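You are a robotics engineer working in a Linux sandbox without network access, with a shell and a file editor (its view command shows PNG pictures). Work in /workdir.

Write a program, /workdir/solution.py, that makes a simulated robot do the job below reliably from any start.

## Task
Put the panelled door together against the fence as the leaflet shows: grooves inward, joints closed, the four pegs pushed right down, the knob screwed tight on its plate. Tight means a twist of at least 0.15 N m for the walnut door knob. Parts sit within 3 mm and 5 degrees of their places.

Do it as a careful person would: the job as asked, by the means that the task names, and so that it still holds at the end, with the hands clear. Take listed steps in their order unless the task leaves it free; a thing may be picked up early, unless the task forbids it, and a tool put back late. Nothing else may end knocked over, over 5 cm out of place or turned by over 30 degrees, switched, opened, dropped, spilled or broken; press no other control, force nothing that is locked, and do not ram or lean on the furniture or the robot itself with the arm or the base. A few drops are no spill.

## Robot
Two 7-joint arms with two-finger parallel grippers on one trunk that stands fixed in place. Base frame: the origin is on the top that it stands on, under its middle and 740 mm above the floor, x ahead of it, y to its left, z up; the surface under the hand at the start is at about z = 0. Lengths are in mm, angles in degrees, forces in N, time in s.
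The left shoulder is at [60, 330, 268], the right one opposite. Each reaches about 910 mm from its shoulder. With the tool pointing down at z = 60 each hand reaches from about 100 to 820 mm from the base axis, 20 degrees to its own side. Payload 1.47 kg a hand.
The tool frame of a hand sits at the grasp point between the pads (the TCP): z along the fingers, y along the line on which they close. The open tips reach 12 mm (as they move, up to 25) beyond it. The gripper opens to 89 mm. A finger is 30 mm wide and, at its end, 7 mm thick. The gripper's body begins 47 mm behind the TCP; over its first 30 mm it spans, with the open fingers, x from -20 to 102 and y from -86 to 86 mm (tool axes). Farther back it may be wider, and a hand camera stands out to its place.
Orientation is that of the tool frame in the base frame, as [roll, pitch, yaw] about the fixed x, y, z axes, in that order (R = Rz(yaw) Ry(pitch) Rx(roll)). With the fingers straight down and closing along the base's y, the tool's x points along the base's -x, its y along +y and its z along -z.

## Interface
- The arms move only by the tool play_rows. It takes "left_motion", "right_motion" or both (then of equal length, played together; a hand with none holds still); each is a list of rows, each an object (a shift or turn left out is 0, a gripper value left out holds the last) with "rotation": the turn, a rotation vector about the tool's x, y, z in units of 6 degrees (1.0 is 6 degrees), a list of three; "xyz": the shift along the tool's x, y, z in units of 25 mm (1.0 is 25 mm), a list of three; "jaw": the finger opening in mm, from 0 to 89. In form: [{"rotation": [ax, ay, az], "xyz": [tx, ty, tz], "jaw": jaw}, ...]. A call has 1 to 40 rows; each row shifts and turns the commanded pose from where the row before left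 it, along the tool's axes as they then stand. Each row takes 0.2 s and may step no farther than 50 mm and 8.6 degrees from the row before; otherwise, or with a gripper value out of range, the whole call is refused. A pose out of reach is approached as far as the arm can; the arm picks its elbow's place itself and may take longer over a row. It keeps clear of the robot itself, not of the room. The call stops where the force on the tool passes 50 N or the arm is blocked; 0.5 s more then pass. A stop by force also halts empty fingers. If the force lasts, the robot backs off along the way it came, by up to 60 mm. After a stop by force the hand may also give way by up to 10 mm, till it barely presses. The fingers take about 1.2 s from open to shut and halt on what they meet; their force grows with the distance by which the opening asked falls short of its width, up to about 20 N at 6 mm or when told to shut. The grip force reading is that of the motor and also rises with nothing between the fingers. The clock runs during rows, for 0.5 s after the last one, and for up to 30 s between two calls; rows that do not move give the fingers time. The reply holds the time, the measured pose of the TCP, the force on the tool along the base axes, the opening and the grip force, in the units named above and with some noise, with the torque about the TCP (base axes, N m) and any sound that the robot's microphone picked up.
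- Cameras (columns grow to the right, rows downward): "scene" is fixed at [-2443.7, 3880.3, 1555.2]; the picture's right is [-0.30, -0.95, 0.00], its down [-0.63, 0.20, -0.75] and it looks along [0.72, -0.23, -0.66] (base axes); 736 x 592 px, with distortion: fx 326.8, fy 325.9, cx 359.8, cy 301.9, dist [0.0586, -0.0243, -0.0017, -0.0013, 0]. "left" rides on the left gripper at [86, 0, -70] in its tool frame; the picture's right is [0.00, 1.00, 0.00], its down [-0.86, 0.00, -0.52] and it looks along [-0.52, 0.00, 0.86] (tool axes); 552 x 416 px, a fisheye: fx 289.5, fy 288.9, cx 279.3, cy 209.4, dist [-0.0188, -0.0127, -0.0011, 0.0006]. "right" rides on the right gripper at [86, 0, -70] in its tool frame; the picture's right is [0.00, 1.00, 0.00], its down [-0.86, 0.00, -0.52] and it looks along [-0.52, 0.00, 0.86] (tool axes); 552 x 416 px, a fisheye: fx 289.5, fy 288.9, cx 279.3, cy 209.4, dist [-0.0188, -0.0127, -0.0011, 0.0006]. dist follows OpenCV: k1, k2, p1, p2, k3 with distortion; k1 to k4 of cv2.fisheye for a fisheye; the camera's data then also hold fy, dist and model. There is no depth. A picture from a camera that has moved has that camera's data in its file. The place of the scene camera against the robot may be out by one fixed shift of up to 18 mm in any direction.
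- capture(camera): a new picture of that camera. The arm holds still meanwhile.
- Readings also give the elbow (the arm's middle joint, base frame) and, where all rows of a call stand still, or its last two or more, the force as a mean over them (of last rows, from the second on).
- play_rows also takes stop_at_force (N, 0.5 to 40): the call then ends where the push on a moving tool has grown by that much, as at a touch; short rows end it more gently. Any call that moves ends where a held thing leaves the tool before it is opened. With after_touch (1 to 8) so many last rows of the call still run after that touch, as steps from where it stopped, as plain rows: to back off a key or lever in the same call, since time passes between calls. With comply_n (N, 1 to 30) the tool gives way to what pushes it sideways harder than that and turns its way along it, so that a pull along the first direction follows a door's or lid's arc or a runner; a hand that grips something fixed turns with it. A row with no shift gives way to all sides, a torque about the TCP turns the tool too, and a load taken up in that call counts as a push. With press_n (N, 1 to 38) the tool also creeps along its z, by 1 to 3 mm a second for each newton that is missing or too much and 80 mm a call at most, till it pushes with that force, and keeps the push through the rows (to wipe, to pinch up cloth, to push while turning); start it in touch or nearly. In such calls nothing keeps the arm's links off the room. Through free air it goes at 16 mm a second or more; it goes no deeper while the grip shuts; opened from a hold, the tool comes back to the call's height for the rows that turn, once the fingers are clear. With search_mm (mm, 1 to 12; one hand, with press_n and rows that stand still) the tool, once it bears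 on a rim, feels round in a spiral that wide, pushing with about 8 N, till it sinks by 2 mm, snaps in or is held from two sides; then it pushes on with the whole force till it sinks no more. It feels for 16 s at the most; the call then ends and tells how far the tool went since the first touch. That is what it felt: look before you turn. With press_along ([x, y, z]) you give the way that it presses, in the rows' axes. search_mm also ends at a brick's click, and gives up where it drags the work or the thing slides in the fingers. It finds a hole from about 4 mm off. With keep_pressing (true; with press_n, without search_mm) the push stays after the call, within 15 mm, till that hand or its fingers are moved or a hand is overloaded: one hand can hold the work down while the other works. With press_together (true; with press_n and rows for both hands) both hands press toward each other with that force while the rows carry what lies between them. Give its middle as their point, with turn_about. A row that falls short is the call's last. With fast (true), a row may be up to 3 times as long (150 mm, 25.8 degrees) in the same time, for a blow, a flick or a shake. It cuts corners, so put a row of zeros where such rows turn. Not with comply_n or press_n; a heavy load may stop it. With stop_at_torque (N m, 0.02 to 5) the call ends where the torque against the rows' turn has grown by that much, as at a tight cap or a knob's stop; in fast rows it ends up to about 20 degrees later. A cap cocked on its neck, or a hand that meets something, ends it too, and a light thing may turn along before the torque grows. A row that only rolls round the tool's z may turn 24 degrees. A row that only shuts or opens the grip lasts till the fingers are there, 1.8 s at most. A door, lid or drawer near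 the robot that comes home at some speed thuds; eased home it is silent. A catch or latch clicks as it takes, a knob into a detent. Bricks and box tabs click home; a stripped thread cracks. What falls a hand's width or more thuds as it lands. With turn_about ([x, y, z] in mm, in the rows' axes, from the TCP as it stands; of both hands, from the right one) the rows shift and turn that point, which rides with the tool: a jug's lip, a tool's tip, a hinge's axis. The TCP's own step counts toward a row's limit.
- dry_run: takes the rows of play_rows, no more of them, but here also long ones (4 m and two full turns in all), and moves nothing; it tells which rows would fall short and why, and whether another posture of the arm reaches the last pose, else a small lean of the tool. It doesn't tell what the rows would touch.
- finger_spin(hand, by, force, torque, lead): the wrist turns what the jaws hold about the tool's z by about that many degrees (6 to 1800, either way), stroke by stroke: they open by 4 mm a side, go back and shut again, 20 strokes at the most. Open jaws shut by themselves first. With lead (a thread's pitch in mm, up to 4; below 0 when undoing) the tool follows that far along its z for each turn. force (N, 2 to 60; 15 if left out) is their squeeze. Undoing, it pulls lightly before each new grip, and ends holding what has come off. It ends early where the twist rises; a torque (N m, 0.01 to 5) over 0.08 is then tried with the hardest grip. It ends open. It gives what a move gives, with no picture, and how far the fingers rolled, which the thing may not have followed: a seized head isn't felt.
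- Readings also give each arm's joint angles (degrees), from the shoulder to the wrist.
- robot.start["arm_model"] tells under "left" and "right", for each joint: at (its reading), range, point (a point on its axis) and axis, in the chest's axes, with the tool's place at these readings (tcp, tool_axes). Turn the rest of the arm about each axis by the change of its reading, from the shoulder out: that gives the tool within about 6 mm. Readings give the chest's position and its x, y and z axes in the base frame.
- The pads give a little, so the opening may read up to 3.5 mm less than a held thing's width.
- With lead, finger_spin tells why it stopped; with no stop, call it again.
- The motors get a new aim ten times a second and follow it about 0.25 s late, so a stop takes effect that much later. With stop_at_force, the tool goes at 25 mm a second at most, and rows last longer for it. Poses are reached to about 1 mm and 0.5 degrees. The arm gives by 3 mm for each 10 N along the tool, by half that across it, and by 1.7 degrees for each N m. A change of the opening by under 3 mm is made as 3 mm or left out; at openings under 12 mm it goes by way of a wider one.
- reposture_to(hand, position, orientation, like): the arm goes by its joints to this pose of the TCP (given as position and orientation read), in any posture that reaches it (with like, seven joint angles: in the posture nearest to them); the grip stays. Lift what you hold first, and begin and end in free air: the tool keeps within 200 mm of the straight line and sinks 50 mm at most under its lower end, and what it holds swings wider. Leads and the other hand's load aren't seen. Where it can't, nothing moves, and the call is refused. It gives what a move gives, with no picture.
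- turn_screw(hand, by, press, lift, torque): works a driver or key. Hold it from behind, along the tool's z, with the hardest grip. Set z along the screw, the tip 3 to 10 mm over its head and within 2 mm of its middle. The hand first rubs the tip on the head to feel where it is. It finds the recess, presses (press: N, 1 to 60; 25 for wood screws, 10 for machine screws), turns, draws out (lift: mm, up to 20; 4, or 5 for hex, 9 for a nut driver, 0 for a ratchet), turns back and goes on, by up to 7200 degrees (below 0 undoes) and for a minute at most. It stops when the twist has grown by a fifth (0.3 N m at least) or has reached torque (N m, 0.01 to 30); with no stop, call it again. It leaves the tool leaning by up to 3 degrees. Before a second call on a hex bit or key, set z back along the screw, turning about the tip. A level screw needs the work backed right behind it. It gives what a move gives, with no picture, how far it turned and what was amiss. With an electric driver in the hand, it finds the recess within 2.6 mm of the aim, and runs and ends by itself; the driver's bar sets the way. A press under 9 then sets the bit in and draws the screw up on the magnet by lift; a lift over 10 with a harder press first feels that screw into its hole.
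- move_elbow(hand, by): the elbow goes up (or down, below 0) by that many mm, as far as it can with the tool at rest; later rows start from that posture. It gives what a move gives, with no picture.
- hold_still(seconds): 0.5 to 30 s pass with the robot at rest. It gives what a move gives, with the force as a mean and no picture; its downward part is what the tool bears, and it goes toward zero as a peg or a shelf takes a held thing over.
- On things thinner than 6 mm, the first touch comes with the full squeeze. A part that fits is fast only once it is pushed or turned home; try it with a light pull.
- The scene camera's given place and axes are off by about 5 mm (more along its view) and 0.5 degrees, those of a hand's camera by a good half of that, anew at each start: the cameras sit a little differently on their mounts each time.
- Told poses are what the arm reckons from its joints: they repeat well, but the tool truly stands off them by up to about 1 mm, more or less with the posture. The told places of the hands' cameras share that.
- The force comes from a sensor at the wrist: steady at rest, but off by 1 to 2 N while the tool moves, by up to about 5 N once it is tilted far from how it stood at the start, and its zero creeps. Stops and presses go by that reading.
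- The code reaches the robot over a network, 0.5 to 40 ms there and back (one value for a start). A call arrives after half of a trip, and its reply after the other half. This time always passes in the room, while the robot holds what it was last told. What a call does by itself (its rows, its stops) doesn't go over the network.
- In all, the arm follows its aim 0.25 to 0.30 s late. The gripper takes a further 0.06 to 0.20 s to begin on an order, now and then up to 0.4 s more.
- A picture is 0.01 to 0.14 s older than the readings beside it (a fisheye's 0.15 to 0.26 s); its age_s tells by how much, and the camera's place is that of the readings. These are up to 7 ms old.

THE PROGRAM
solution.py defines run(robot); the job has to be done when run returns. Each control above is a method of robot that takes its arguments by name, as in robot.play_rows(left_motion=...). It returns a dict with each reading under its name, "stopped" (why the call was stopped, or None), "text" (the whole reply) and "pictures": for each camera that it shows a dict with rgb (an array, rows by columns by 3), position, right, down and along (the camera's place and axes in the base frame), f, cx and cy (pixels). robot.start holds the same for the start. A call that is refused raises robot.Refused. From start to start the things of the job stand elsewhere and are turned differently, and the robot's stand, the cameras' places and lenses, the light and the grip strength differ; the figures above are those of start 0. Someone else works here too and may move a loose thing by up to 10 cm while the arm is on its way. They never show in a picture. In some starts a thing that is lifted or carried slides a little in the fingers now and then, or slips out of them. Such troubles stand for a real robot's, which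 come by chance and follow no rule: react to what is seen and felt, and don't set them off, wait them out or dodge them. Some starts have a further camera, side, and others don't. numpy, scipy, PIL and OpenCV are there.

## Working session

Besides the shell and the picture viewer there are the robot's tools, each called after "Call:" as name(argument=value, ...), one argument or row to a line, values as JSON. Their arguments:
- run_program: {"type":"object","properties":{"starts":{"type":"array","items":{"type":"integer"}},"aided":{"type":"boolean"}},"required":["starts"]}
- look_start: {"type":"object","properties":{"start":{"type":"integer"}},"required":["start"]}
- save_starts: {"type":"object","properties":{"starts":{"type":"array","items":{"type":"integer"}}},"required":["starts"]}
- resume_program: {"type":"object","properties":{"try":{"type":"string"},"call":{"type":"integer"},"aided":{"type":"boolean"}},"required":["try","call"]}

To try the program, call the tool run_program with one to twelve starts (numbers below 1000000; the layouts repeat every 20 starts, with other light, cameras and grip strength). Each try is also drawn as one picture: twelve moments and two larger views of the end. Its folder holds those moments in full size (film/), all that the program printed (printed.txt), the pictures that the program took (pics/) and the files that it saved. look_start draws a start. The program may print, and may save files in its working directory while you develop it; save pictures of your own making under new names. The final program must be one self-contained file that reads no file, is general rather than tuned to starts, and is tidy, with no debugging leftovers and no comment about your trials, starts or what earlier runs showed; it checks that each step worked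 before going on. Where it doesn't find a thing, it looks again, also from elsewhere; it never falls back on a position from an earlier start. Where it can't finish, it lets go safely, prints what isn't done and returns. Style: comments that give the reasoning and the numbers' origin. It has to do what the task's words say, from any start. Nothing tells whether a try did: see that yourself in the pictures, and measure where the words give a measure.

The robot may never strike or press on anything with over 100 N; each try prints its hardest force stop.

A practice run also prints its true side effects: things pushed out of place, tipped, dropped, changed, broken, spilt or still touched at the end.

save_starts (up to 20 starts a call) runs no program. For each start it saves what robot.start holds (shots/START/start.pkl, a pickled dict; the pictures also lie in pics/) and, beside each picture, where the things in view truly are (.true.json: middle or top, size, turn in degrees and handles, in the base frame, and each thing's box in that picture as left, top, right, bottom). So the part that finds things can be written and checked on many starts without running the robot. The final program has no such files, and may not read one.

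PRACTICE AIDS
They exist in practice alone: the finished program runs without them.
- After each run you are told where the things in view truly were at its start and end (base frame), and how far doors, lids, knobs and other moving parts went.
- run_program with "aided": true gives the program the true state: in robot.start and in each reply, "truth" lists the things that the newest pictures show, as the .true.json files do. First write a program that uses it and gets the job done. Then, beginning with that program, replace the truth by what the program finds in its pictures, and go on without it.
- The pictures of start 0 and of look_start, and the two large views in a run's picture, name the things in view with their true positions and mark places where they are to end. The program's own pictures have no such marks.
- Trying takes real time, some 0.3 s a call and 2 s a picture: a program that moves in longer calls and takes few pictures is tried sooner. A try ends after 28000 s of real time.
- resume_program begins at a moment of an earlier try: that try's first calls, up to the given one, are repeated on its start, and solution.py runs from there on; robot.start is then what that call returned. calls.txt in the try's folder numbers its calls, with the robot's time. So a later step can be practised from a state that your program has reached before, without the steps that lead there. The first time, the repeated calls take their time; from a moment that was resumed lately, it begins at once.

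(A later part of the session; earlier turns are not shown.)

```bash
cd /workdir && cat src/b_view.py; sed -n 75,125p src/c_table.py; python3 dev/mk.py; awk 'length>120' solution.py; python3 -m pyflakes solution.py 2>/dev/null; grep -n -i -E 'truth|pickle|open\(|debug|trial|earlier run|start [0-9]' solution.py; cp solution.py v/final_054.py; wc -l solution.py
```

```text
# --------------------------------------------------------------------------
# Seeing
# --------------------------------------------------------------------------

def tint(rgb):
    """Colours in terms where distance tells materials apart: two ratios, and
    brightness at a low weight, because light and shade change it."""
    red, green, blue = np.moveaxis(np.log(np.asarray(rgb, np.float32) + 4), -1, 0)
    return np.stack([red - green, green - blue, 0.25 * green], -1)


def resemblance(stuff, rgb):
    """From 0 to 1, how much colours look like that stuff."""
    if stuff == STUFF["walnut"]:
        # Lit or not, it is dark and dull: its red is 30 to 80, and 15 to 35 over its blue; cherry's is 50 over.
        red, warmth = rgb[..., 0], rgb[..., 0] - rgb[..., 2]
        return np.clip(np.minimum((105 - red) / 20, (46 - warmth) / 10), 0, 1) * (warmth > 0)
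    off = tint(rgb) - tint(PALETTE[stuff])
    if stuff == STUFF["brass"]:
        # Dull or glinting, it keeps its yellowness to within 0.1; the woods have 0.35 to 0.6 less.
        return np.clip((off[..., 1] - off[..., 0] + 0.24) / 0.15, 0, 1) * (rgb[..., 1] > 45)
    if stuff == STUFF["table"]:
        # Its stains are up to 0.1 warmer than its median, white things 0.25 and more.
        return np.clip((0.21 - off[..., 0] - off[..., 1]) / 0.1, 0, 1) * (np.abs(off[..., 2] + 0.08) < 0.2)
    return np.exp(-(np.linalg.norm(off, axis=-1) / 0.22) ** 4)


class View:
    """One fisheye picture. `error` is its camera's mounting error (three shifts
    and three turns in the camera's axes), shared by all views of that camera."""

    def __init__(self, picture, error, tool, opening):
        self.picture, self.error, self.f = picture, error, picture["f"]
        self.told_eye = np.array(picture["position"], float)
        self.rise = np.zeros(1)  # the arm truly stands up to 1 mm off, anew in each posture
        self.told_axes = Rotation.from_matrix([picture[k] for k in ("right", "down", "along")]).as_matrix()
        rgb, hidden = picture["rgb"].astype(np.float32), self.hidden(tool, opening)
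        # The table is the bluest large thing in view, and serves as the grey card.
        some = cv2.blur(rgb, (5, 5))[~hidden][::7]
        some = some[some[:, 1] > 0.5 * np.median(some[:, 1])]
        blueness = np.log((some[:, 2] + 4) / (some[:, 0] + 4))
        table = np.median(some[blueness > np.percentile(blueness, 92) - 0.15], axis=0)
        self.rgb = rgb * (PALETTE[STUFF["table"]] / table).astype(np.float32)
        self.smooth = cv2.GaussianBlur(self.rgb, (0, 0), 0.7)
        self.rgb[hidden] = self.smooth[hidden] = np.nan

    @property
    def eye(self):
        return self.told_eye + self.error[:3] @ self.told_axes + [0, 0, self.rise[0]]

    @property
    def axes(self):
        return Rotation.from_rotvec(self.error[3:], degrees=True).as_matrix() @ self.told_axes

    def project(self, points):
        x, y, z = np.moveaxis((points - self.eye) @ self.axes.T, -1, 0)
        r = np.hypot(x, y)
        angle = np.minimum(np.arctan2(r, z), 1.5)
        scale = angle * np.polyval([*self.picture["dist"][::-1], 1.0], angle ** 2) / np.maximum(r, 1e-9)
        return np.stack([self.picture["cx"] + self.f * x * scale,
                         self.picture["cy"] + self.picture["fy"] * y * scale], -1)

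    def hidden(self, tool, opening):
        """Pixels that show the gripper or lie outside the image circle."""
        rows, columns = np.indices(self.picture["rgb"].shape[:2])
        radius = np.hypot(columns - self.picture["cx"], rows - self.picture["cy"])
        mask = ((radius > 0.94 * self.f) | (rows > self.picture["cy"] + 0.5 * self.f)).astype(np.uint8)
        slack = 1.0 if self.error.any() else 4.5  # for the mounting error while it is unknown
        tip, inner = tip_depth(opening), opening / 2 - slack
        finger = ((-15 - slack, 15 + slack), (inner, inner + 11 + 2 * slack), (tip - 40, tip + slack))
        links = ((-18, 16 + slack), (inner - 3, inner + 42), (-55, tip - 33 + slack))
        for (xs, ys, zs), side in itertools.product((finger, links), (-1, 1)):
            corners = (lattice(xs, ys, zs) * [1, side, 1]) @ hand_axes(tool).T + tool[:3]
            cv2.fillConvexPoly(mask, cv2.convexHull(self.project(corners).round().astype(np.int32)), 1)
        return mask > 0

    def sample(self, image, points):
        """An image's values at points of the base frame; NaN where it has none."""
        if not points.size:
            return np.zeros(points.shape[:-1] + image.shape[2:])
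        pixels = self.project(points).astype(np.float32)
        found = cv2.remap(image, pixels if pixels.ndim == 3 else pixels[None], None,
                          cv2.INTER_LINEAR, borderValue=(np.nan,) * 3)
        return found.reshape(points.shape[:-1] + image.shape[2:])

    def colours(self, points):
        return self.sample(self.rgb, points)

    def likeness(self, stuff, points):
        """From 0 to 1, how much the points look like that stuff; NaN where unseen."""
        return self.sample(resemblance(stuff, self.smooth), points)


# `points` are in the thing's axes. Each was seen in a plane through the eye, whose
# normal (camera axes) is scaled to give distances in pixels. `roles` tells what they lie
# on; `sought` is the same for all points that should show.
Match = namedtuple("Match", "view thing points normals roles sought")


def match_rims(view, thing, things, reach):
    """Looks for the thing's rims within `reach` pixels of where its pose puts them."""
    local, tangents, roles = RIMS[thing.kind]
    inside = np.isfinite(view.colours(thing.to_base(local))[:, 0])
    local, roles, tangents = local[inside], roles[inside], tangents[inside] @ turn_z(thing.pose[2]).T
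    rays = thing.to_base(local) - view.eye
    pixel = np.linalg.norm(rays, axis=1, keepdims=True) / view.f
    across = unit(np.cross(rays, tangents)) * pixel

    # Predict the colours on both sides of each point, and keep the clean steps.
    near = [t for t in things if apart(t.pose, thing.pose) < t.radius + thing.radius + 30]
    shades, stuffs = [], []
    for offset in (-3, -0.3, 0.3, 3):
        _, stuff, top = cast(near, view.eye, rays + offset * across)
        stuffs.append(stuff)
        lit = top | (stuff == STUFF["walnut"])  # the knob is rounded, and has no step in its shading
        shades.append(PALETTE[stuff] * np.where(lit, 1.0, 0.5)[:, None])
    # Shadows on the blue table change red least, so red is used where it differs enough.
    # Walnut and steel need red less blue, and brass on cherry needs green less blue.
    mixes = np.array([[1.0, 0.0, 0.0], [1.0, 0.0, -1.0], [0.0, 1.0, -1.0]])
    contrast = np.abs((shades[2] - shades[1]) @ mixes.T)
    mix = mixes[np.where(contrast[:, 0] > 28, 0, 1 + contrast[:, 1:].argmax(1))]
    before, low, high, after = (np.array(shades) * mix).sum(-1)
    step = high - low
    clean = (np.abs(step) > np.maximum(25, 2 * np.maximum(np.abs(before - low), np.abs(after - high))))
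    clean &= cast(near, view.eye, rays)[0] > 1 - 0.4 / (pixel[:, 0] * view.f)
    # Where one wood lies against another, the shadow in the joint is stronger than the step.
    clean &= (stuffs[1] == stuffs[2]) | ~np.isin(stuffs[1:3], BOARD_WOODS).all(0)
    local, roles, tangents, rays, pixel, across = (
        values[clean] for values in (local, roles, tangents, rays, pixel, across))
    if not len(local):
        return Match(view, thing, local, local, roles, roles)

    # The steepest rise along each profile, to a fraction of a pixel by a parabola.
    offsets = np.arange(-reach - 2, reach + 2.1, 0.5)
    line = view.eye + rays[:, None] + across[:, None] * offsets[:, None]
    profile = sum(view.colours(line + (k * tangents * pixel)[:, None]) for k in (-1, 0, 1)) / 3
    signal = (profile * (mix * np.sign(step)[:, None])[clean, None]).sum(-1)
    whole, count = np.isfinite(signal).all(1), len(offsets) - 8
    rise = np.nan_to_num(sum(signal[:, 4 + k:4 + k + count] - signal[:, 4 - k:4 - k + count] for k in (1, 2, 3)) / 3)
    peak = rise.argmax(1)
    at = np.clip(peak, 1, count - 2)
    left, middle, right = (rise[np.arange(len(at)), at + k] for k in (-1, 0, 1))
    shift = offsets[at + 4] + 0.25 * (left - right) / np.minimum(left - 2 * middle + right, -1e-6)
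    found = whole & (peak == at) & (middle > 7)
    normals = unit(np.cross(rays + across * shift[:, None], tangents)) @ view.axes.T / pixel
    return Match(view, thing, local[found], normals[found], roles[found], roles[whole])


def misfits(match):
    """The distance in pixels of each matched point from where it was seen."""
    view = match.view
    return (((match.thing.to_base(match.points) - view.eye) @ view.axes.T) * match.normals).sum(1)


def refine(views, free, things, reaches, cameras=()):
    """Fits the poses of the `free` things, and the errors of the given `cameras`, to
    the rims in the views. Returns for each thing how well they then agree."""
    unknowns = [thing.pose for thing in free] + list(cameras) + [view.rise for view in views]
    first = dict(zip(map(id, unknowns), np.cumsum([0] + [len(u) for u in unknowns])))
    # Weak pulls keep what the pictures leave open: poses stay, and camera errors are
    # about 3 mm and 0.3 degrees. A point's misfit counts as one pixel. Only long things
    # should tell a view's height, so that is pulled harder than its spread suggests.
    spreads = [spread for thing in free for spread in (4.0, 4.0, min(4.0, 120 / thing.radius))]
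    spreads += [3.0, 3.0, 3.0, 0.3, 0.3, 0.3] * len(cameras) + [0.15] * len(views)
    pull, expected = np.array(spreads) ** -2, np.concatenate(unknowns)
    expected[3 * len(free):] = 0
    for reach in reaches:
        matches = [match_rims(view, thing, things, reach) for view in views for thing in free]
        for tolerance in (reach / 2, reach / 3, reach / 3):
            normal, gradient = np.diag(pull), pull * (np.concatenate(unknowns) - expected)
            for match in matches:
                view, pose = match.view, match.thing.pose
                points, normals = match.thing.to_base(match.points), match.normals @ view.axes
                turning = np.radians(np.cross(points - match.thing.origin, normals)[:, 2:])
                slopes = [normals[:, :2], turning, -normals[:, 2:]]
                columns = [first[id(pose)] + np.arange(3), [first[id(view.rise)]]]
                if id(view.error) in first:
                    slopes += [-match.normals, np.radians(np.cross((points - view.eye) @ view.axes.T, match.normals))]
                    columns.append(first[id(view.error)] + np.arange(6))
                slopes, columns, off = np.hstack(slopes), np.concatenate(columns), misfits(match)
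                weighted = slopes.T / (1 + (off / tolerance) ** 2)
                normal[np.ix_(columns, columns)] += weighted @ slopes
                gradient[columns] += weighted @ off
            change = np.linalg.solve(normal, gradient)
            for unknown in unknowns:
                unknown -= change[first[id(unknown)]:][:len(unknown)]
    return [agreement([match for match in matches if match.thing is thing]) for thing in free]


def fitted(views, sought, things, reaches, least=0.6, anchors=(), cameras=()):
    """Those of the `sought` things whose rims agree with the views, with their poses
    corrected. The others keep their poses. `anchors` are fitted along, to hold the cameras."""
    if not sought:
        return []
    before = [thing.pose.copy() for thing in sought]
    shares = refine(views, [*sought, *anchors], things, reaches, cameras)
    for thing, pose, share in zip(sought, before, shares):
        if share < least:
            thing.pose[:] = pose
    return [thing for thing, share in zip(sought, shares) if share >= least]


def agreement(matches):
    """The share of a thing's rims that were seen within 2 mm (in far views, 1.5 pixels) of
    their place: of its sides or of its ends, whichever is less, if enough of them show."""
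    agree = np.concatenate([match.roles[np.abs(misfits(match)) < max(1.5, 2 * match.view.f / np.linalg.norm(
        match.view.eye - match.thing.origin))] for match in matches])
    sought = np.concatenate([match.sought for match in matches])
    return min(((agree == role).sum() / (sought == role).sum() for role in (SIDE, END) if (sought == role).sum() > 4),
               default=0.0)

        steps = np.arange(-round(thing.radius / CELL) - 6, round(thing.radius / CELL) + 7) * CELL
        inside = (thing.heights(lattice(steps, steps)) > 0).reshape(len(steps), -1).astype(np.uint8)
        ring = cv2.dilate(inside, blob(10)) - cv2.dilate(inside, blob(2))
        return (inside / inside.sum() - ring / ring.sum()).astype(np.float32)

    def find(self, kind, count, known, yaws=range(0, 180, 3), z=0.0):
        """Up to `count` things of that kind that stand at height z, away from the `known`
        ones. True ones score 1.3 to 1.9, one kind in the outline of another under 1."""
        found, body = [], SHAPES[kind][0]
        if count > 0:
            evidence = self.evidence(body.stuff, z + body.high[2])
            evidence[height_map(known, 3) > 0] = -0.3
            scores, best_yaws = self.scores(kind, evidence, [0] if body.round else yaws)
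        while len(found) < count and scores.max() > 1.0:
            cell = np.unravel_index(scores.argmax(), scores.shape)
            found.append(Thing(kind, [*GRID[cell], best_yaws[cell]], z))
            scores[height_map(found[-1:], 10) > 0] = -2
        return found

    def strays(self, kinds, known, allowed):
        """Things that lie anyhow, on the table or on the `known` things, in the `allowed` cells: the
        clearest first. Of several `kinds`, the one is taken that explains most of what shows."""
        flat = [thing for thing in known if thing.top < 30]
        ground = cv2.morphologyEx(np.minimum(height_map(flat, 0), THICK), cv2.MORPH_CLOSE, blob(4))
        sample = Thing(kinds[0], [0, 0, 0])
        likeness = self.likeness(sample.solids[0].stuff, ASKEW if sample.is_board else ground + sample.top / 2, known)
        each = [self.scores(kind, likeness, [0] if SHAPES[kind][0].round else range(0, 360, 5)) for kind in kinds]
        scores, yaws = map(np.array, zip(*each))
        sizes = [np.sum(self.outline(kind, 0) > 0) for kind in kinds]
        merits = scores * np.sqrt(sizes)[:, None, None] * (scores > 0.35) * allowed
        while merits.max() > 0:
            which, *cell = best = np.unravel_index(merits.argmax(), merits.shape)
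            thing = Thing(kinds[which], [*GRID[tuple(cell)], yaws[best]], ASKEW)
            if not thing.is_board:
                thing.z = float(np.median(ground[cells_at(thing.to_base(thing.underside))]))
            merits[:, height_map([thing], 15) > 0] = 0
            yield thing

    def misses(self, thing):
        """Whether the bare table shows where the body of a board should be."""
        return self.see_through(thing.solids[0].high[2])[cells_at(thing.core(3))].mean() > 0.12

    def find_leaflet(self, fence):
        """It stands behind the fence, and is known by the table that it hides."""
        scores, yaws = self.scores("leaflet", 1 - 2 * self.see_through(0), fence.pose[2] + np.arange(-12, 13))
        behind, aside = np.moveaxis((GRID - fence.pose[:2]) @ turn_z(fence.pose[2])[:2, :2], -1, 0)
        scores[(behind < 27 + 193 / 2 + 2) | (behind > 320) | (np.abs(aside) > 220)] = -2
        cell = np.unravel_index(scores.argmax(), scores.shape)
        return [Thing("leaflet", [*GRID[cell], yaws[cell]])] if scores[cell] > 0.6 else []

    def scores(self, kind, evidence, yaws):
1940 solution.py
```

Call:
run_program(
  starts=[180,181,182,183,184,185,186,187,188,189],
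)

```text
start 180: the program ran to its end; ended at 1096 s after 489 calls; force stops 0; side effects: none; picture: runs/054_start180/film.png
truly, at the start (base frame, mm): hinge stile middle [349.0, 282.0, 9.0], turned -10.0 degrees; knob stile middle [137.0, 156.0, 14.0], turned -160.0 degrees; end rail middle [183.0, 472.0, 9.0], turned -140.0 degrees; narrow rail middle [490.0, -368.0, 9.0], turned 108.0 degrees; end rail middle [575.0, 480.0, 9.0], turned 53.0 degrees; narrow rail middle [376.0, 63.0, 9.0], turned 4.0 degrees; maple panel middle [184.0, -112.0, 9.0], turned 27.0 degrees; maple panel middle [192.0, -272.0, 9.0], turned -144.0 degrees; maple panel middle [341.0, -458.0, 9.0], turned -18.0 degrees; walnut peg middle [408.0, 437.0, 23.0], turned -90.0 degrees; walnut peg middle [452.0, 437.0, 23.0], turned -90.0 degrees; walnut peg middle [408.0, 393.0, 23.0], turned -90.0 degrees; walnut peg middle [452.0, 393.0, 23.0], turned -90.0 degrees; brass knob plate middle [375.0, -360.0, 12.0], turned -90.0 degrees; walnut door knob middle [288.0, -202.0, 14.0], turned -89.0 degrees; door leaflet middle [583.0, 0.0, 133.0], turned -90.0 degrees
truly, at the end (base frame, mm): hinge stile middle [422.0, 40.0, 9.0], turned 90.0 degrees; knob stile middle [278.0, 39.0, 14.0], turned -90.0 degrees; end rail middle [350.0, -73.0, 9.0], turned 0.0 degrees; narrow rail middle [350.0, 4.0, 9.0], turned 0.0 degrees; end rail middle [350.0, 153.0, 9.0], turned 180.0 degrees; narrow rail middle [350.0, 76.0, 9.0], turned 0.0 degrees; maple panel middle [351.0, 112.0, 9.0], turned 0.0 degrees; maple panel middle [351.0, 40.0, 9.0], turned -180.0 degrees; maple panel middle [351.0, -32.0, 9.0], turned 0.0 degrees; walnut peg middle [418.0, 153.0, 19.0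], turned -120.0 degrees; walnut peg middle [282.0, -74.0, 19.0], turned -105.0 degrees; walnut peg middle [418.0, -74.0, 19.0], turned -167.0 degrees; walnut peg middle [282.0, 152.0, 19.0], turned -115.0 degrees; brass knob plate middle [276.0, 40.0, 20.0], turned -90.0 degrees; walnut door knob middle [275.0, 39.0, 36.0], turned 83.0 degrees; door leaflet middle [583.0, 0.0, 133.0], turned -90.0 degrees
Looking again: the hinge stile is not where it was.
The door is together.

start 181: the program ran to its end; ended at 1038 s after 457 calls; force stops 0; side effects: none; picture: runs/054_start181/film.png
truly, at the start (base frame, mm): hinge stile middle [318.0, 101.0, 9.0], turned 2.0 degrees; knob stile middle [363.0, -27.0, 14.0], turned 144.0 degrees; end rail middle [175.0, 242.0, 9.0], turned -89.0 degrees; narrow rail middle [406.0, -203.0, 9.0], turned -145.0 degrees; end rail middle [609.0, 397.0, 9.0], turned -61.0 degrees; narrow rail middle [380.0, -342.0, 9.0], turned 84.0 degrees; maple panel middle [118.0, -185.0, 9.0], turned -120.0 degrees; maple panel middle [206.0, -345.0, 9.0], turned 19.0 degrees; maple panel middle [333.0, -566.0, 9.0], turned -105.0 degrees; walnut peg middle [458.0, 287.0, 23.0], turned -90.0 degrees; walnut peg middle [502.0, 287.0, 23.0], turned -90.0 degrees; walnut peg middle [458.0, 243.0, 23.0], turned -90.0 degrees; walnut peg middle [502.0, 243.0, 23.0], turned -90.0 degrees; brass knob plate middle [425.0, -510.0, 12.0], turned -90.0 degrees; walnut door knob middle [329.0, -462.0, 14.0], turned -48.0 degrees; door leaflet middle [644.0, -106.0, 133.0], turned -89.0 degrees
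truly, at the end (base frame, mm): hinge stile middle [472.0, -110.0, 9.0], turned 90.0 degrees; knob stile middle [328.0, -111.0, 14.0], turned -90.0 degrees; end rail middle [400.0, 3.0, 9.0], turned 180.0 degrees; narrow rail middle [400.0, -145.0, 9.0], turned 180.0 degrees; end rail middle [400.0, -223.0, 9.0], turned 0.0 degrees; narrow rail middle [400.0, -74.0, 9.0], turned 0.0 degrees; maple panel middle [400.0, -110.0, 9.0], turned 0.0 degrees; maple panel middle [400.0, -38.0, 9.0], turned 0.0 degrees; maple panel middle [400.0, -181.0, 9.0], turned 0.0 degrees; walnut peg middle [468.0, 3.0, 19.0], turned -105.0 degrees; walnut peg middle [332.0, 3.0, 19.0], turned -75.0 degrees; walnut peg middle [468.0, -223.0, 19.0], turned -135.0 degrees; walnut peg middle [332.0, -223.0, 19.0], turned -105.0 degrees; brass knob plate middle [326.0, -111.0, 20.0], turned -89.0 degrees; walnut door knob middle [325.0, -111.0, 36.0], turned 101.0 degrees
The door is together.

start 182: the program ran to its end; ended at 1009 s after 447 calls; force stops 0; side effects: none; picture: runs/054_start182/film.png
truly, at the start (base frame, mm): hinge stile middle [338.0, 83.0, 9.0], turned 2.0 degrees; knob stile middle [427.0, 165.0, 14.0], turned 6.0 degrees; end rail middle [304.0, 4.0, 9.0], turned 8.0 degrees; narrow rail middle [270.0, -127.0, 9.0], turned 40.0 degrees; end rail middle [347.0, 308.0, 9.0], turned 103.0 degrees; narrow rail middle [377.0, -276.0, 9.0], turned -135.0 degrees; maple panel middle [195.0, -253.0, 9.0], turned 87.0 degrees; maple panel middle [330.0, -380.0, 9.0], turned -8.0 degrees; maple panel middle [355.0, -617.0, 9.0], turned -177.0 degrees; walnut peg middle [458.0, 287.0, 23.0], turned -90.0 degrees; walnut peg middle [502.0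, 287.0, 23.0], turned -90.0 degrees; walnut peg middle [458.0, 243.0, 23.0], turned -90.0 degrees; walnut peg middle [502.0, 243.0, 23.0], turned -90.0 degrees; brass knob plate middle [425.0, -510.0, 12.0], turned -90.0 degrees; walnut door knob middle [476.0, -374.0, 14.0], turned -137.0 degrees; door leaflet middle [627.0, -152.0, 133.0], turned -89.0 degrees
truly, at the end (base frame, mm): hinge stile middle [472.0, -110.0, 9.0], turned 90.0 degrees; knob stile middle [328.0, -110.0, 14.0], turned -90.0 degrees; end rail middle [400.0, 3.0, 9.0], turned -180.0 degrees; narrow rail middle [400.0, -146.0, 9.0], turned 0.0 degrees; end rail middle [400.0, -223.0, 9.0], turned 0.0 degrees; narrow rail middle [400.0, -74.0, 9.0], turned -180.0 degrees; maple panel middle [400.0, -110.0, 9.0], turned -180.0 degrees; maple panel middle [400.0, -38.0, 9.0], turned 0.0 degrees; maple panel middle [400.0, -182.0, 9.0], turned -180.0 degrees; walnut peg middle [468.0, 2.0, 19.0], turned -135.0 degrees; walnut peg middle [332.0, 3.0, 19.0], turned -105.0 degrees; walnut peg middle [468.0, -224.0, 19.0], turned -135.0 degrees; walnut peg middle [332.0, -223.0, 19.0], turned -75.0 degrees; brass knob plate middle [326.0, -110.0, 20.0], turned -90.0 degrees; walnut door knob middle [325.0, -110.0, 36.0], turned 51.0 degrees; door leaflet middle [627.0, -152.0, 133.0], turned -89.0 degrees
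The door is together.

start 183: the program ran to its end; ended at 1028 s after 462 calls; force stops 0; side effects: none; picture: runs/054_start183/film.png
truly, at the start (base frame, mm): hinge stile middle [273.0, 269.0, 9.0], turned 177.0 degrees; knob stile middle [413.0, 72.0, 14.0], turned -1.0 degrees; end rail middle [409.0, -9.0, 9.0], turned -175.0 degrees; narrow rail middle [363.0, -134.0, 9.0], turned -101.0 degrees; end rail middle [263.0, -190.0, 9.0], turned 55.0 degrees; narrow rail middle [340.0, -344.0, 9.0], turned 132.0 degrees; maple panel middle [260.0, -445.0, 9.0], turned -4.0 degrees; maple panel middle [293.0, -556.0, 9.0], turned -126.0 degrees; maple panel middle [368.0, -735.0, 9.0], turned 108.0 degrees; walnut peg middle [458.0, 187.0, 23.0], turned -90.0 degrees; walnut peg middle [502.0, 187.0, 23.0], turned -90.0 degrees; walnut peg middle [458.0, 143.0, 23.0], turned -90.0 degrees; walnut peg middle [502.0, 143.0, 23.0], turned -90.0 degrees; brass knob plate middle [425.0, -610.0, 12.0], turned -90.0 degrees; walnut door knob middle [424.0, -478.0, 14.0], turned -161.0 degrees; door leaflet middle [619.0, -336.0, 133.0], turned -91.0 degrees
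truly, at the end (base frame, mm): hinge stile middle [472.0, -210.0, 9.0], turned 90.0 degrees; knob stile middle [328.0, -211.0, 14.0], turned -90.0 degrees; end rail middle [400.0, -324.0, 9.0], turned 0.0 degrees; narrow rail middle [400.0, -246.0, 9.0], turned -180.0 degrees; end rail middle [400.0, -98.0, 9.0], turned 180.0 degrees; narrow rail middle [400.0, -174.0, 9.0], turned -180.0 degrees; maple panel middle [400.0, -139.0, 9.0], turned 0.0 degrees; maple panel middle [400.0, -210.0, 9.0], turned -180.0 degrees; maple panel middle [400.0, -282.0, 9.0], turned 180.0 degrees; walnut peg middle [468.0, -323.0, 19.0], turned -105.0 degrees; walnut peg middle [332.0, -324.0, 19.0], turned -74.0 degrees; walnut peg middle [468.0, -97.0, 19.0], turned -75.0 degrees; walnut peg middle [332.0, -98.0, 19.0], turned -75.0 degrees; brass knob plate middle [326.0, -211.0, 20.0], turned -89.0 degrees; walnut door knob middle [325.0, -211.0, 36.0], turned -4.0 degrees; door leaflet middle [619.0, -336.0, 133.0], turned -91.0 degrees
Looking again: the narrow rail has slipped out.
The door is together.

start 184: the program ran to its end; ended at 1112 s after 502 calls; force stops 0; side effects: none; picture: runs/054_start184/film.png
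truly, at the start (base frame, mm): hinge stile middle [302.0, -23.0, 9.0], turned 1.0 degrees; knob stile middle [470.0, 70.0, 14.0], turned 2.0 degrees; end rail middle [261.0, 165.0, 9.0], turned 53.0 degrees; narrow rail middle [399.0, -137.0, 9.0], turned -45.0 degrees; end rail middle [661.0, 208.0, 9.0], turned -125.0 degrees; narrow rail middle [622.0, -520.0, 9.0], turned 101.0 degrees; maple panel middle [262.0, -340.0, 9.0], turned 83.0 degrees; maple panel middle [208.0, -493.0, 9.0], turned 16.0 degrees; maple panel middle [342.0, -688.0, 9.0], turned 70.0 degrees; walnut peg middle [458.0, 187.0, 23.0], turned -90.0 degrees; walnut peg middle [502.0, 187.0, 23.0], turned -90.0 degrees; walnut peg middle [458.0, 143.0, 23.0], turned -90.0 degrees; walnut peg middle [502.0, 143.0, 23.0], turned -90.0 degrees; brass knob plate middle [425.0, -610.0, 12.0], turned -90.0 degrees; walnut door knob middle [370.0, -344.0, 14.0], turned 165.0 degrees; door leaflet middle [641.0, -221.0, 133.0], turned -91.0 degrees
truly, at the end (base frame, mm): hinge stile middle [472.0, -210.0, 9.0], turned 90.0 degrees; knob stile middle [328.0, -212.0, 14.0], turned -90.0 degrees; end rail middle [400.0, -98.0, 9.0], turned -180.0 degrees; narrow rail middle [400.0, -247.0, 9.0], turned -180.0 degrees; end rail middle [400.0, -324.0, 9.0], turned 0.0 degrees; narrow rail middle [400.0, -176.0, 9.0], turned -180.0 degrees; maple panel middle [400.0, -140.0, 9.0], turned -179.0 degrees; maple panel middle [400.0, -211.0, 9.0], turned 0.0 degrees; maple panel middle [400.0, -282.0, 9.0], turned 0.0 degrees; walnut peg middle [468.0, -323.0, 19.0], turned -105.0 degrees; walnut peg middle [332.0, -325.0, 19.0], turned -105.0 degrees; walnut peg middle [468.0, -98.0, 19.0], turned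 -105.0 degrees; walnut peg middle [332.0, -99.0, 19.0], turned -105.0 degrees; brass knob plate middle [326.0, -212.0, 20.0], turned -89.0 degrees; walnut door knob middle [325.0, -212.0, 36.0], turned -34.0 degrees; door leaflet middle [641.0, -221.0, 133.0], turned -91.0 degrees
Looking again: the end rail has slipped out.
Looking again: the plate has slipped out.
The door is together.

start 185: the program ran to its end; ended at 999 s after 437 calls; force stops 0; side effects: none; picture: runs/054_start185/film.png
truly, at the start (base frame, mm): hinge stile middle [256.0, -88.0, 9.0], turned 21.0 degrees; knob stile middle [364.0, 115.0, 14.0], turned -180.0 degrees; end rail middle [303.0, 49.0, 9.0], turned -3.0 degrees; narrow rail middle [400.0, -246.0, 9.0], turned 6.0 degrees; end rail middle [302.0, 253.0, 9.0], turned -54.0 degrees; narrow rail middle [391.0, -368.0, 9.0], turned -105.0 degrees; maple panel middle [252.0, -243.0, 9.0], turned -115.0 degrees; maple panel middle [268.0, -429.0, 9.0], turned -13.0 degrees; maple panel middle [328.0, -622.0, 9.0], turned 29.0 degrees; walnut peg middle [458.0, 237.0, 23.0], turned -90.0 degrees; walnut peg middle [502.0, 237.0, 23.0], turned -90.0 degrees; walnut peg middle [458.0, 193.0, 23.0], turned -90.0 degrees; walnut peg middle [502.0, 193.0, 23.0], turned -90.0 degrees; brass knob plate middle [425.0, -560.0, 12.0], turned -90.0 degrees; walnut door knob middle [413.0, -477.0, 14.0], turned -71.0 degrees; door leaflet middle [631.0, -76.0, 133.0], turned -90.0 degrees
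truly, at the end (base frame, mm): hinge stile middle [472.0, -160.0, 9.0], turned 90.0 degrees; knob stile middle [328.0, -160.0, 14.0], turned -90.0 degrees; end rail middle [400.0, -47.0, 9.0], turned 180.0 degrees; narrow rail middle [400.0, -124.0, 9.0], turned 180.0 degrees; end rail middle [400.0, -273.0, 9.0], turned 0.0 degrees; narrow rail middle [400.0, -195.0, 9.0], turned 180.0 degrees; maple panel middle [400.0, -88.0, 9.0], turned 0.0 degrees; maple panel middle [401.0, -159.0, 9.0], turned 0.0 degrees; maple panel middle [400.0, -231.0, 9.0], turned 0.0 degrees; walnut peg middle [468.0, -47.0, 19.0], turned -75.0 degrees; walnut peg middle [332.0, -273.0, 19.0], turned -105.0 degrees; walnut peg middle [468.0, -273.0, 19.0], turned -94.0 degrees; walnut peg middle [332.0, -47.0, 19.0], turned -105.0 degrees; brass knob plate middle [326.0, -160.0, 20.0], turned -90.0 degrees; walnut door knob middle [325.0, -160.0, 36.0], turned 92.0 degrees
The door is together.

start 186: the program ran to its end; ended at 1090 s after 513 calls; force stops 0; side effects: none; picture: runs/054_start186/film.png
truly, at the start (base frame, mm): hinge stile middle [213.0, -86.0, 9.0], turned -5.0 degrees; knob stile middle [385.0, 124.0, 14.0], turned -1.0 degrees; end rail middle [278.0, 201.0, 9.0], turned 6.0 degrees; narrow rail middle [317.0, -177.0, 9.0], turned -20.0 degrees; end rail middle [392.0, 358.0, 9.0], turned 51.0 degrees; narrow rail middle [426.0, -299.0, 9.0], turned 78.0 degrees; maple panel middle [187.0, -293.0, 9.0], turned 0.0 degrees; maple panel middle [405.0, -469.0, 9.0], turned 2.0 degrees; maple panel middle [331.0, -673.0, 9.0], turned -74.0 degrees; walnut peg middle [458.0, 237.0, 23.0], turned -90.0 degrees; walnut peg middle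 [502.0, 237.0, 23.0], turned -90.0 degrees; walnut peg middle [458.0, 193.0, 23.0], turned -90.0 degrees; walnut peg middle [502.0, 193.0, 23.0], turned -90.0 degrees; brass knob plate middle [425.0, -560.0, 12.0], turned -90.0 degrees; walnut door knob middle [265.0, -361.0, 14.0], turned 167.0 degrees; door leaflet middle [628.0, -138.0, 133.0], turned -93.0 degrees
truly, at the end (base frame, mm): hinge stile middle [472.0, -160.0, 9.0], turned 90.0 degrees; knob stile middle [328.0, -161.0, 14.0], turned -90.0 degrees; end rail middle [400.0, -47.0, 9.0], turned -180.0 degrees; narrow rail middle [400.0, -196.0, 9.0], turned -180.0 degrees; end rail middle [400.0, -273.0, 9.0], turned 0.0 degrees; narrow rail middle [400.0, -124.0, 9.0], turned 0.0 degrees; maple panel middle [400.0, -89.0, 9.0], turned 0.0 degrees; maple panel middle [400.0, -160.0, 9.0], turned 0.0 degrees; maple panel middle [400.0, -232.0, 9.0], turned 0.0 degrees; walnut peg middle [468.0, -47.0, 19.0], turned -75.0 degrees; walnut peg middle [332.0, -274.0, 19.0], turned -105.0 degrees; walnut peg middle [468.0, -273.0, 19.0], turned -106.0 degrees; walnut peg middle [332.0, -48.0, 19.0], turned -75.0 degrees; brass knob plate middle [325.0, -162.0, 20.0], turned -90.0 degrees; walnut door knob middle [325.0, -161.0, 36.0], turned -2.0 degrees
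Looking again: the move was stopped: the arm falls short.
The door is together.

start 187: the program ran to its end; ended at 1003 s after 455 calls; force stops 0; side effects: none; picture: runs/054_start187/film.png
truly, at the start (base frame, mm): hinge stile middle [609.0, 255.0, 9.0], turned -90.0 degrees; knob stile middle [181.0, 64.0, 14.0], turned -34.0 degrees; end rail middle [256.0, 222.0, 9.0], turned 12.0 degrees; narrow rail middle [420.0, -128.0, 9.0], turned 16.0 degrees; end rail middle [375.0, 358.0, 9.0], turned 46.0 degrees; narrow rail middle [492.0, -463.0, 9.0], turned 132.0 degrees; maple panel middle [347.0, -332.0, 9.0], turned -109.0 degrees; maple panel middle [291.0, -502.0, 9.0], turned 2.0 degrees; maple panel middle [323.0, -638.0, 9.0], turned -163.0 degrees; walnut peg middle [458.0, 237.0, 23.0], turned -90.0 degrees; walnut peg middle [502.0, 237.0, 23.0], turned -90.0 degrees; walnut peg middle [458.0, 193.0, 23.0], turned -90.0 degrees; walnut peg middle [502.0, 193.0, 23.0], turned -90.0 degrees; brass knob plate middle [425.0, -560.0, 12.0], turned -90.0 degrees; walnut door knob middle [388.0, -503.0, 14.0], turned 101.0 degrees; door leaflet middle [627.0, -119.0, 133.0], turned -87.0 degrees
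truly, at the end (base frame, mm): hinge stile middle [472.0, -160.0, 9.0], turned 90.0 degrees; knob stile middle [328.0, -160.0, 14.0], turned -90.0 degrees; end rail middle [400.0, -47.0, 9.0], turned 180.0 degrees; narrow rail middle [400.0, -125.0, 9.0], turned 0.0 degrees; end rail middle [400.0, -273.0, 9.0], turned 0.0 degrees; narrow rail middle [400.0, -196.0, 9.0], turned -180.0 degrees; maple panel middle [400.0, -89.0, 9.0], turned -180.0 degrees; maple panel middle [400.0, -161.0, 9.0], turned 0.0 degrees; maple panel middle [400.0, -232.0, 9.0], turned -180.0 degrees; walnut peg middle [468.0, -47.0, 19.0], turned -75.0 degrees; walnut peg middle [332.0, -273.0, 19.0], turned -105.0 degrees; walnut peg middle [468.0, -273.0, 19.0], turned -107.0 degrees; walnut peg middle [332.0, -47.0, 19.0], turned -105.0 degrees; brass knob plate middle [326.0, -160.0, 20.0], turned -90.0 degrees; walnut door knob middle [325.0, -160.0, 36.0], turned -99.0 degrees; door leaflet middle [627.0, -119.0, 133.0], turned -87.0 degrees
The door is together.

start 188: the program ran to its end; ended at 1057 s after 474 calls; force stops 0; side effects: none; picture: runs/054_start188/film.png
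truly, at the start (base frame, mm): hinge stile middle [350.0, -79.0, 9.0], turned 141.0 degrees; knob stile middle [296.0, 125.0, 14.0], turned 26.0 degrees; end rail middle [615.0, 378.0, 9.0], turned -129.0 degrees; narrow rail middle [308.0, -282.0, 9.0], turned 22.0 degrees; end rail middle [358.0, 395.0, 9.0], turned -52.0 degrees; narrow rail middle [548.0, -550.0, 9.0], turned -83.0 degrees; maple panel middle [158.0, -176.0, 9.0], turned 73.0 degrees; maple panel middle [223.0, -401.0, 9.0], turned 31.0 degrees; maple panel middle [297.0, -629.0, 9.0], turned 48.0 degrees; walnut peg middle [458.0, 287.0, 23.0], turned -90.0 degrees; walnut peg middle [502.0, 287.0, 23.0], turned -90.0 degrees; walnut peg middle [458.0, 243.0, 23.0], turned -90.0 degrees; walnut peg middle [502.0, 243.0, 23.0], turned -90.0 degrees; brass knob plate middle [425.0, -510.0, 12.0], turned -90.0 degrees; walnut door knob middle [323.0, -348.0, 14.0], turned 81.0 degrees; door leaflet middle [632.0, -136.0, 133.0], turned -95.0 degrees
truly, at the end (base frame, mm): hinge stile middle [472.0, -111.0, 9.0], turned 90.0 degrees; knob stile middle [328.0, -111.0, 14.0], turned -90.0 degrees; end rail middle [400.0, 2.0, 9.0], turned 180.0 degrees; narrow rail middle [400.0, -75.0, 9.0], turned 0.0 degrees; end rail middle [400.0, -224.0, 9.0], turned 0.0 degrees; narrow rail middle [400.0, -146.0, 9.0], turned 0.0 degrees; maple panel middle [400.0, -39.0, 9.0], turned -180.0 degrees; maple panel middle [400.0, -181.0, 9.0], turned 0.0 degrees; maple panel middle [400.0, -110.0, 9.0], turned 0.0 degrees; walnut peg middle [468.0, 3.0, 19.0], turned -105.0 degrees; walnut peg middle [332.0, 1.0, 19.0], turned -105.0 degrees; walnut peg middle [468.0, -223.0, 19.0], turned -107.0 degrees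; walnut peg middle [332.0, -225.0, 19.0], turned -75.0 degrees; brass knob plate middle [326.0, -112.0, 20.0], turned -90.0 degrees; walnut door knob middle [325.0, -111.0, 36.0], turned -118.0 degrees
Looking again: the knob is not where it was.
The door is together.

start 189: the program ran to its end; ended at 1148 s after 682 calls; force stops 0; side effects: none; picture: runs/054_start189/film.png
truly, at the start (base frame, mm): hinge stile middle [185.0, 125.0, 9.0], turned -10.0 degrees; knob stile middle [155.0, 237.0, 14.0], turned -177.0 degrees; end rail middle [215.0, -27.0, 9.0], turned 152.0 degrees; narrow rail middle [370.0, -444.0, 9.0], turned 97.0 degrees; end rail middle [265.0, 339.0, 9.0], turned 30.0 degrees; narrow rail middle [263.0, -153.0, 9.0], turned 160.0 degrees; maple panel middle [248.0, -347.0, 9.0], turned -178.0 degrees; maple panel middle [193.0, -458.0, 9.0], turned 9.0 degrees; maple panel middle [216.0, -639.0, 9.0], turned -45.0 degrees; walnut peg middle [408.0, 237.0, 23.0], turned -90.0 degrees; walnut peg middle [452.0, 237.0, 23.0], turned -90.0 degrees; walnut peg middle [408.0, 193.0, 23.0], turned -90.0 degrees; walnut peg middle [452.0, 193.0, 23.0], turned -90.0 degrees; brass knob plate middle [375.0, -560.0, 12.0], turned -90.0 degrees; walnut door knob middle [425.0, -362.0, 14.0], turned -25.0 degrees; enamel mug middle [615.0, -660.0, 40.0], turned -50.0 degrees
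truly, at the end (base frame, mm): hinge stile middle [422.0, -160.0, 9.0], turned 90.0 degrees; knob stile middle [155.0, 237.0, 14.0], turned -177.0 degrees; end rail middle [350.0, -47.0, 9.0], turned 180.0 degrees; narrow rail middle [350.0, -124.0, 9.0], turned -180.0 degrees; end rail middle [552.0, 351.0, 9.0], turned 29.0 degrees; narrow rail middle [350.0, -197.0, 9.0], turned 0.0 degrees; maple panel middle [350.0, -87.0, 9.0], turned 180.0 degrees; maple panel middle [350.0, -233.0, 9.0], turned 0.0 degrees; maple panel middle [350.0, -159.0, 9.0], turned 0.0 degrees; walnut peg middle [408.0, 237.0, 23.0], turned -90.0 degrees; walnut peg middle [452.0, 237.0, 23.0], turned -90.0 degrees; walnut peg middle [408.0, 193.0, 23.0], turned -90.0 degrees; walnut peg middle [452.0, 193.0, 23.0], turned -90.0 degrees; brass knob plate middle [375.0, -560.0, 12.0], turned -90.0 degrees; walnut door knob middle [425.0, -362.0, 14.0], turned -25.0 degrees
Looking again: cannot get hold of the end rail.
Looking again: cannot get hold of the end rail.
Looking again: cannot get hold of the end rail.
Looking again: cannot get hold of the end rail.
Looking again: cannot get hold of the end rail.
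Looking again: cannot get hold of the end rail.
Looking again: cannot get hold of the end rail.
Looking again: cannot get hold of the end rail.
Stopped: too much went wrong. Not done: end rail, knob stile, peg, peg, peg, peg, plate, knob.
```

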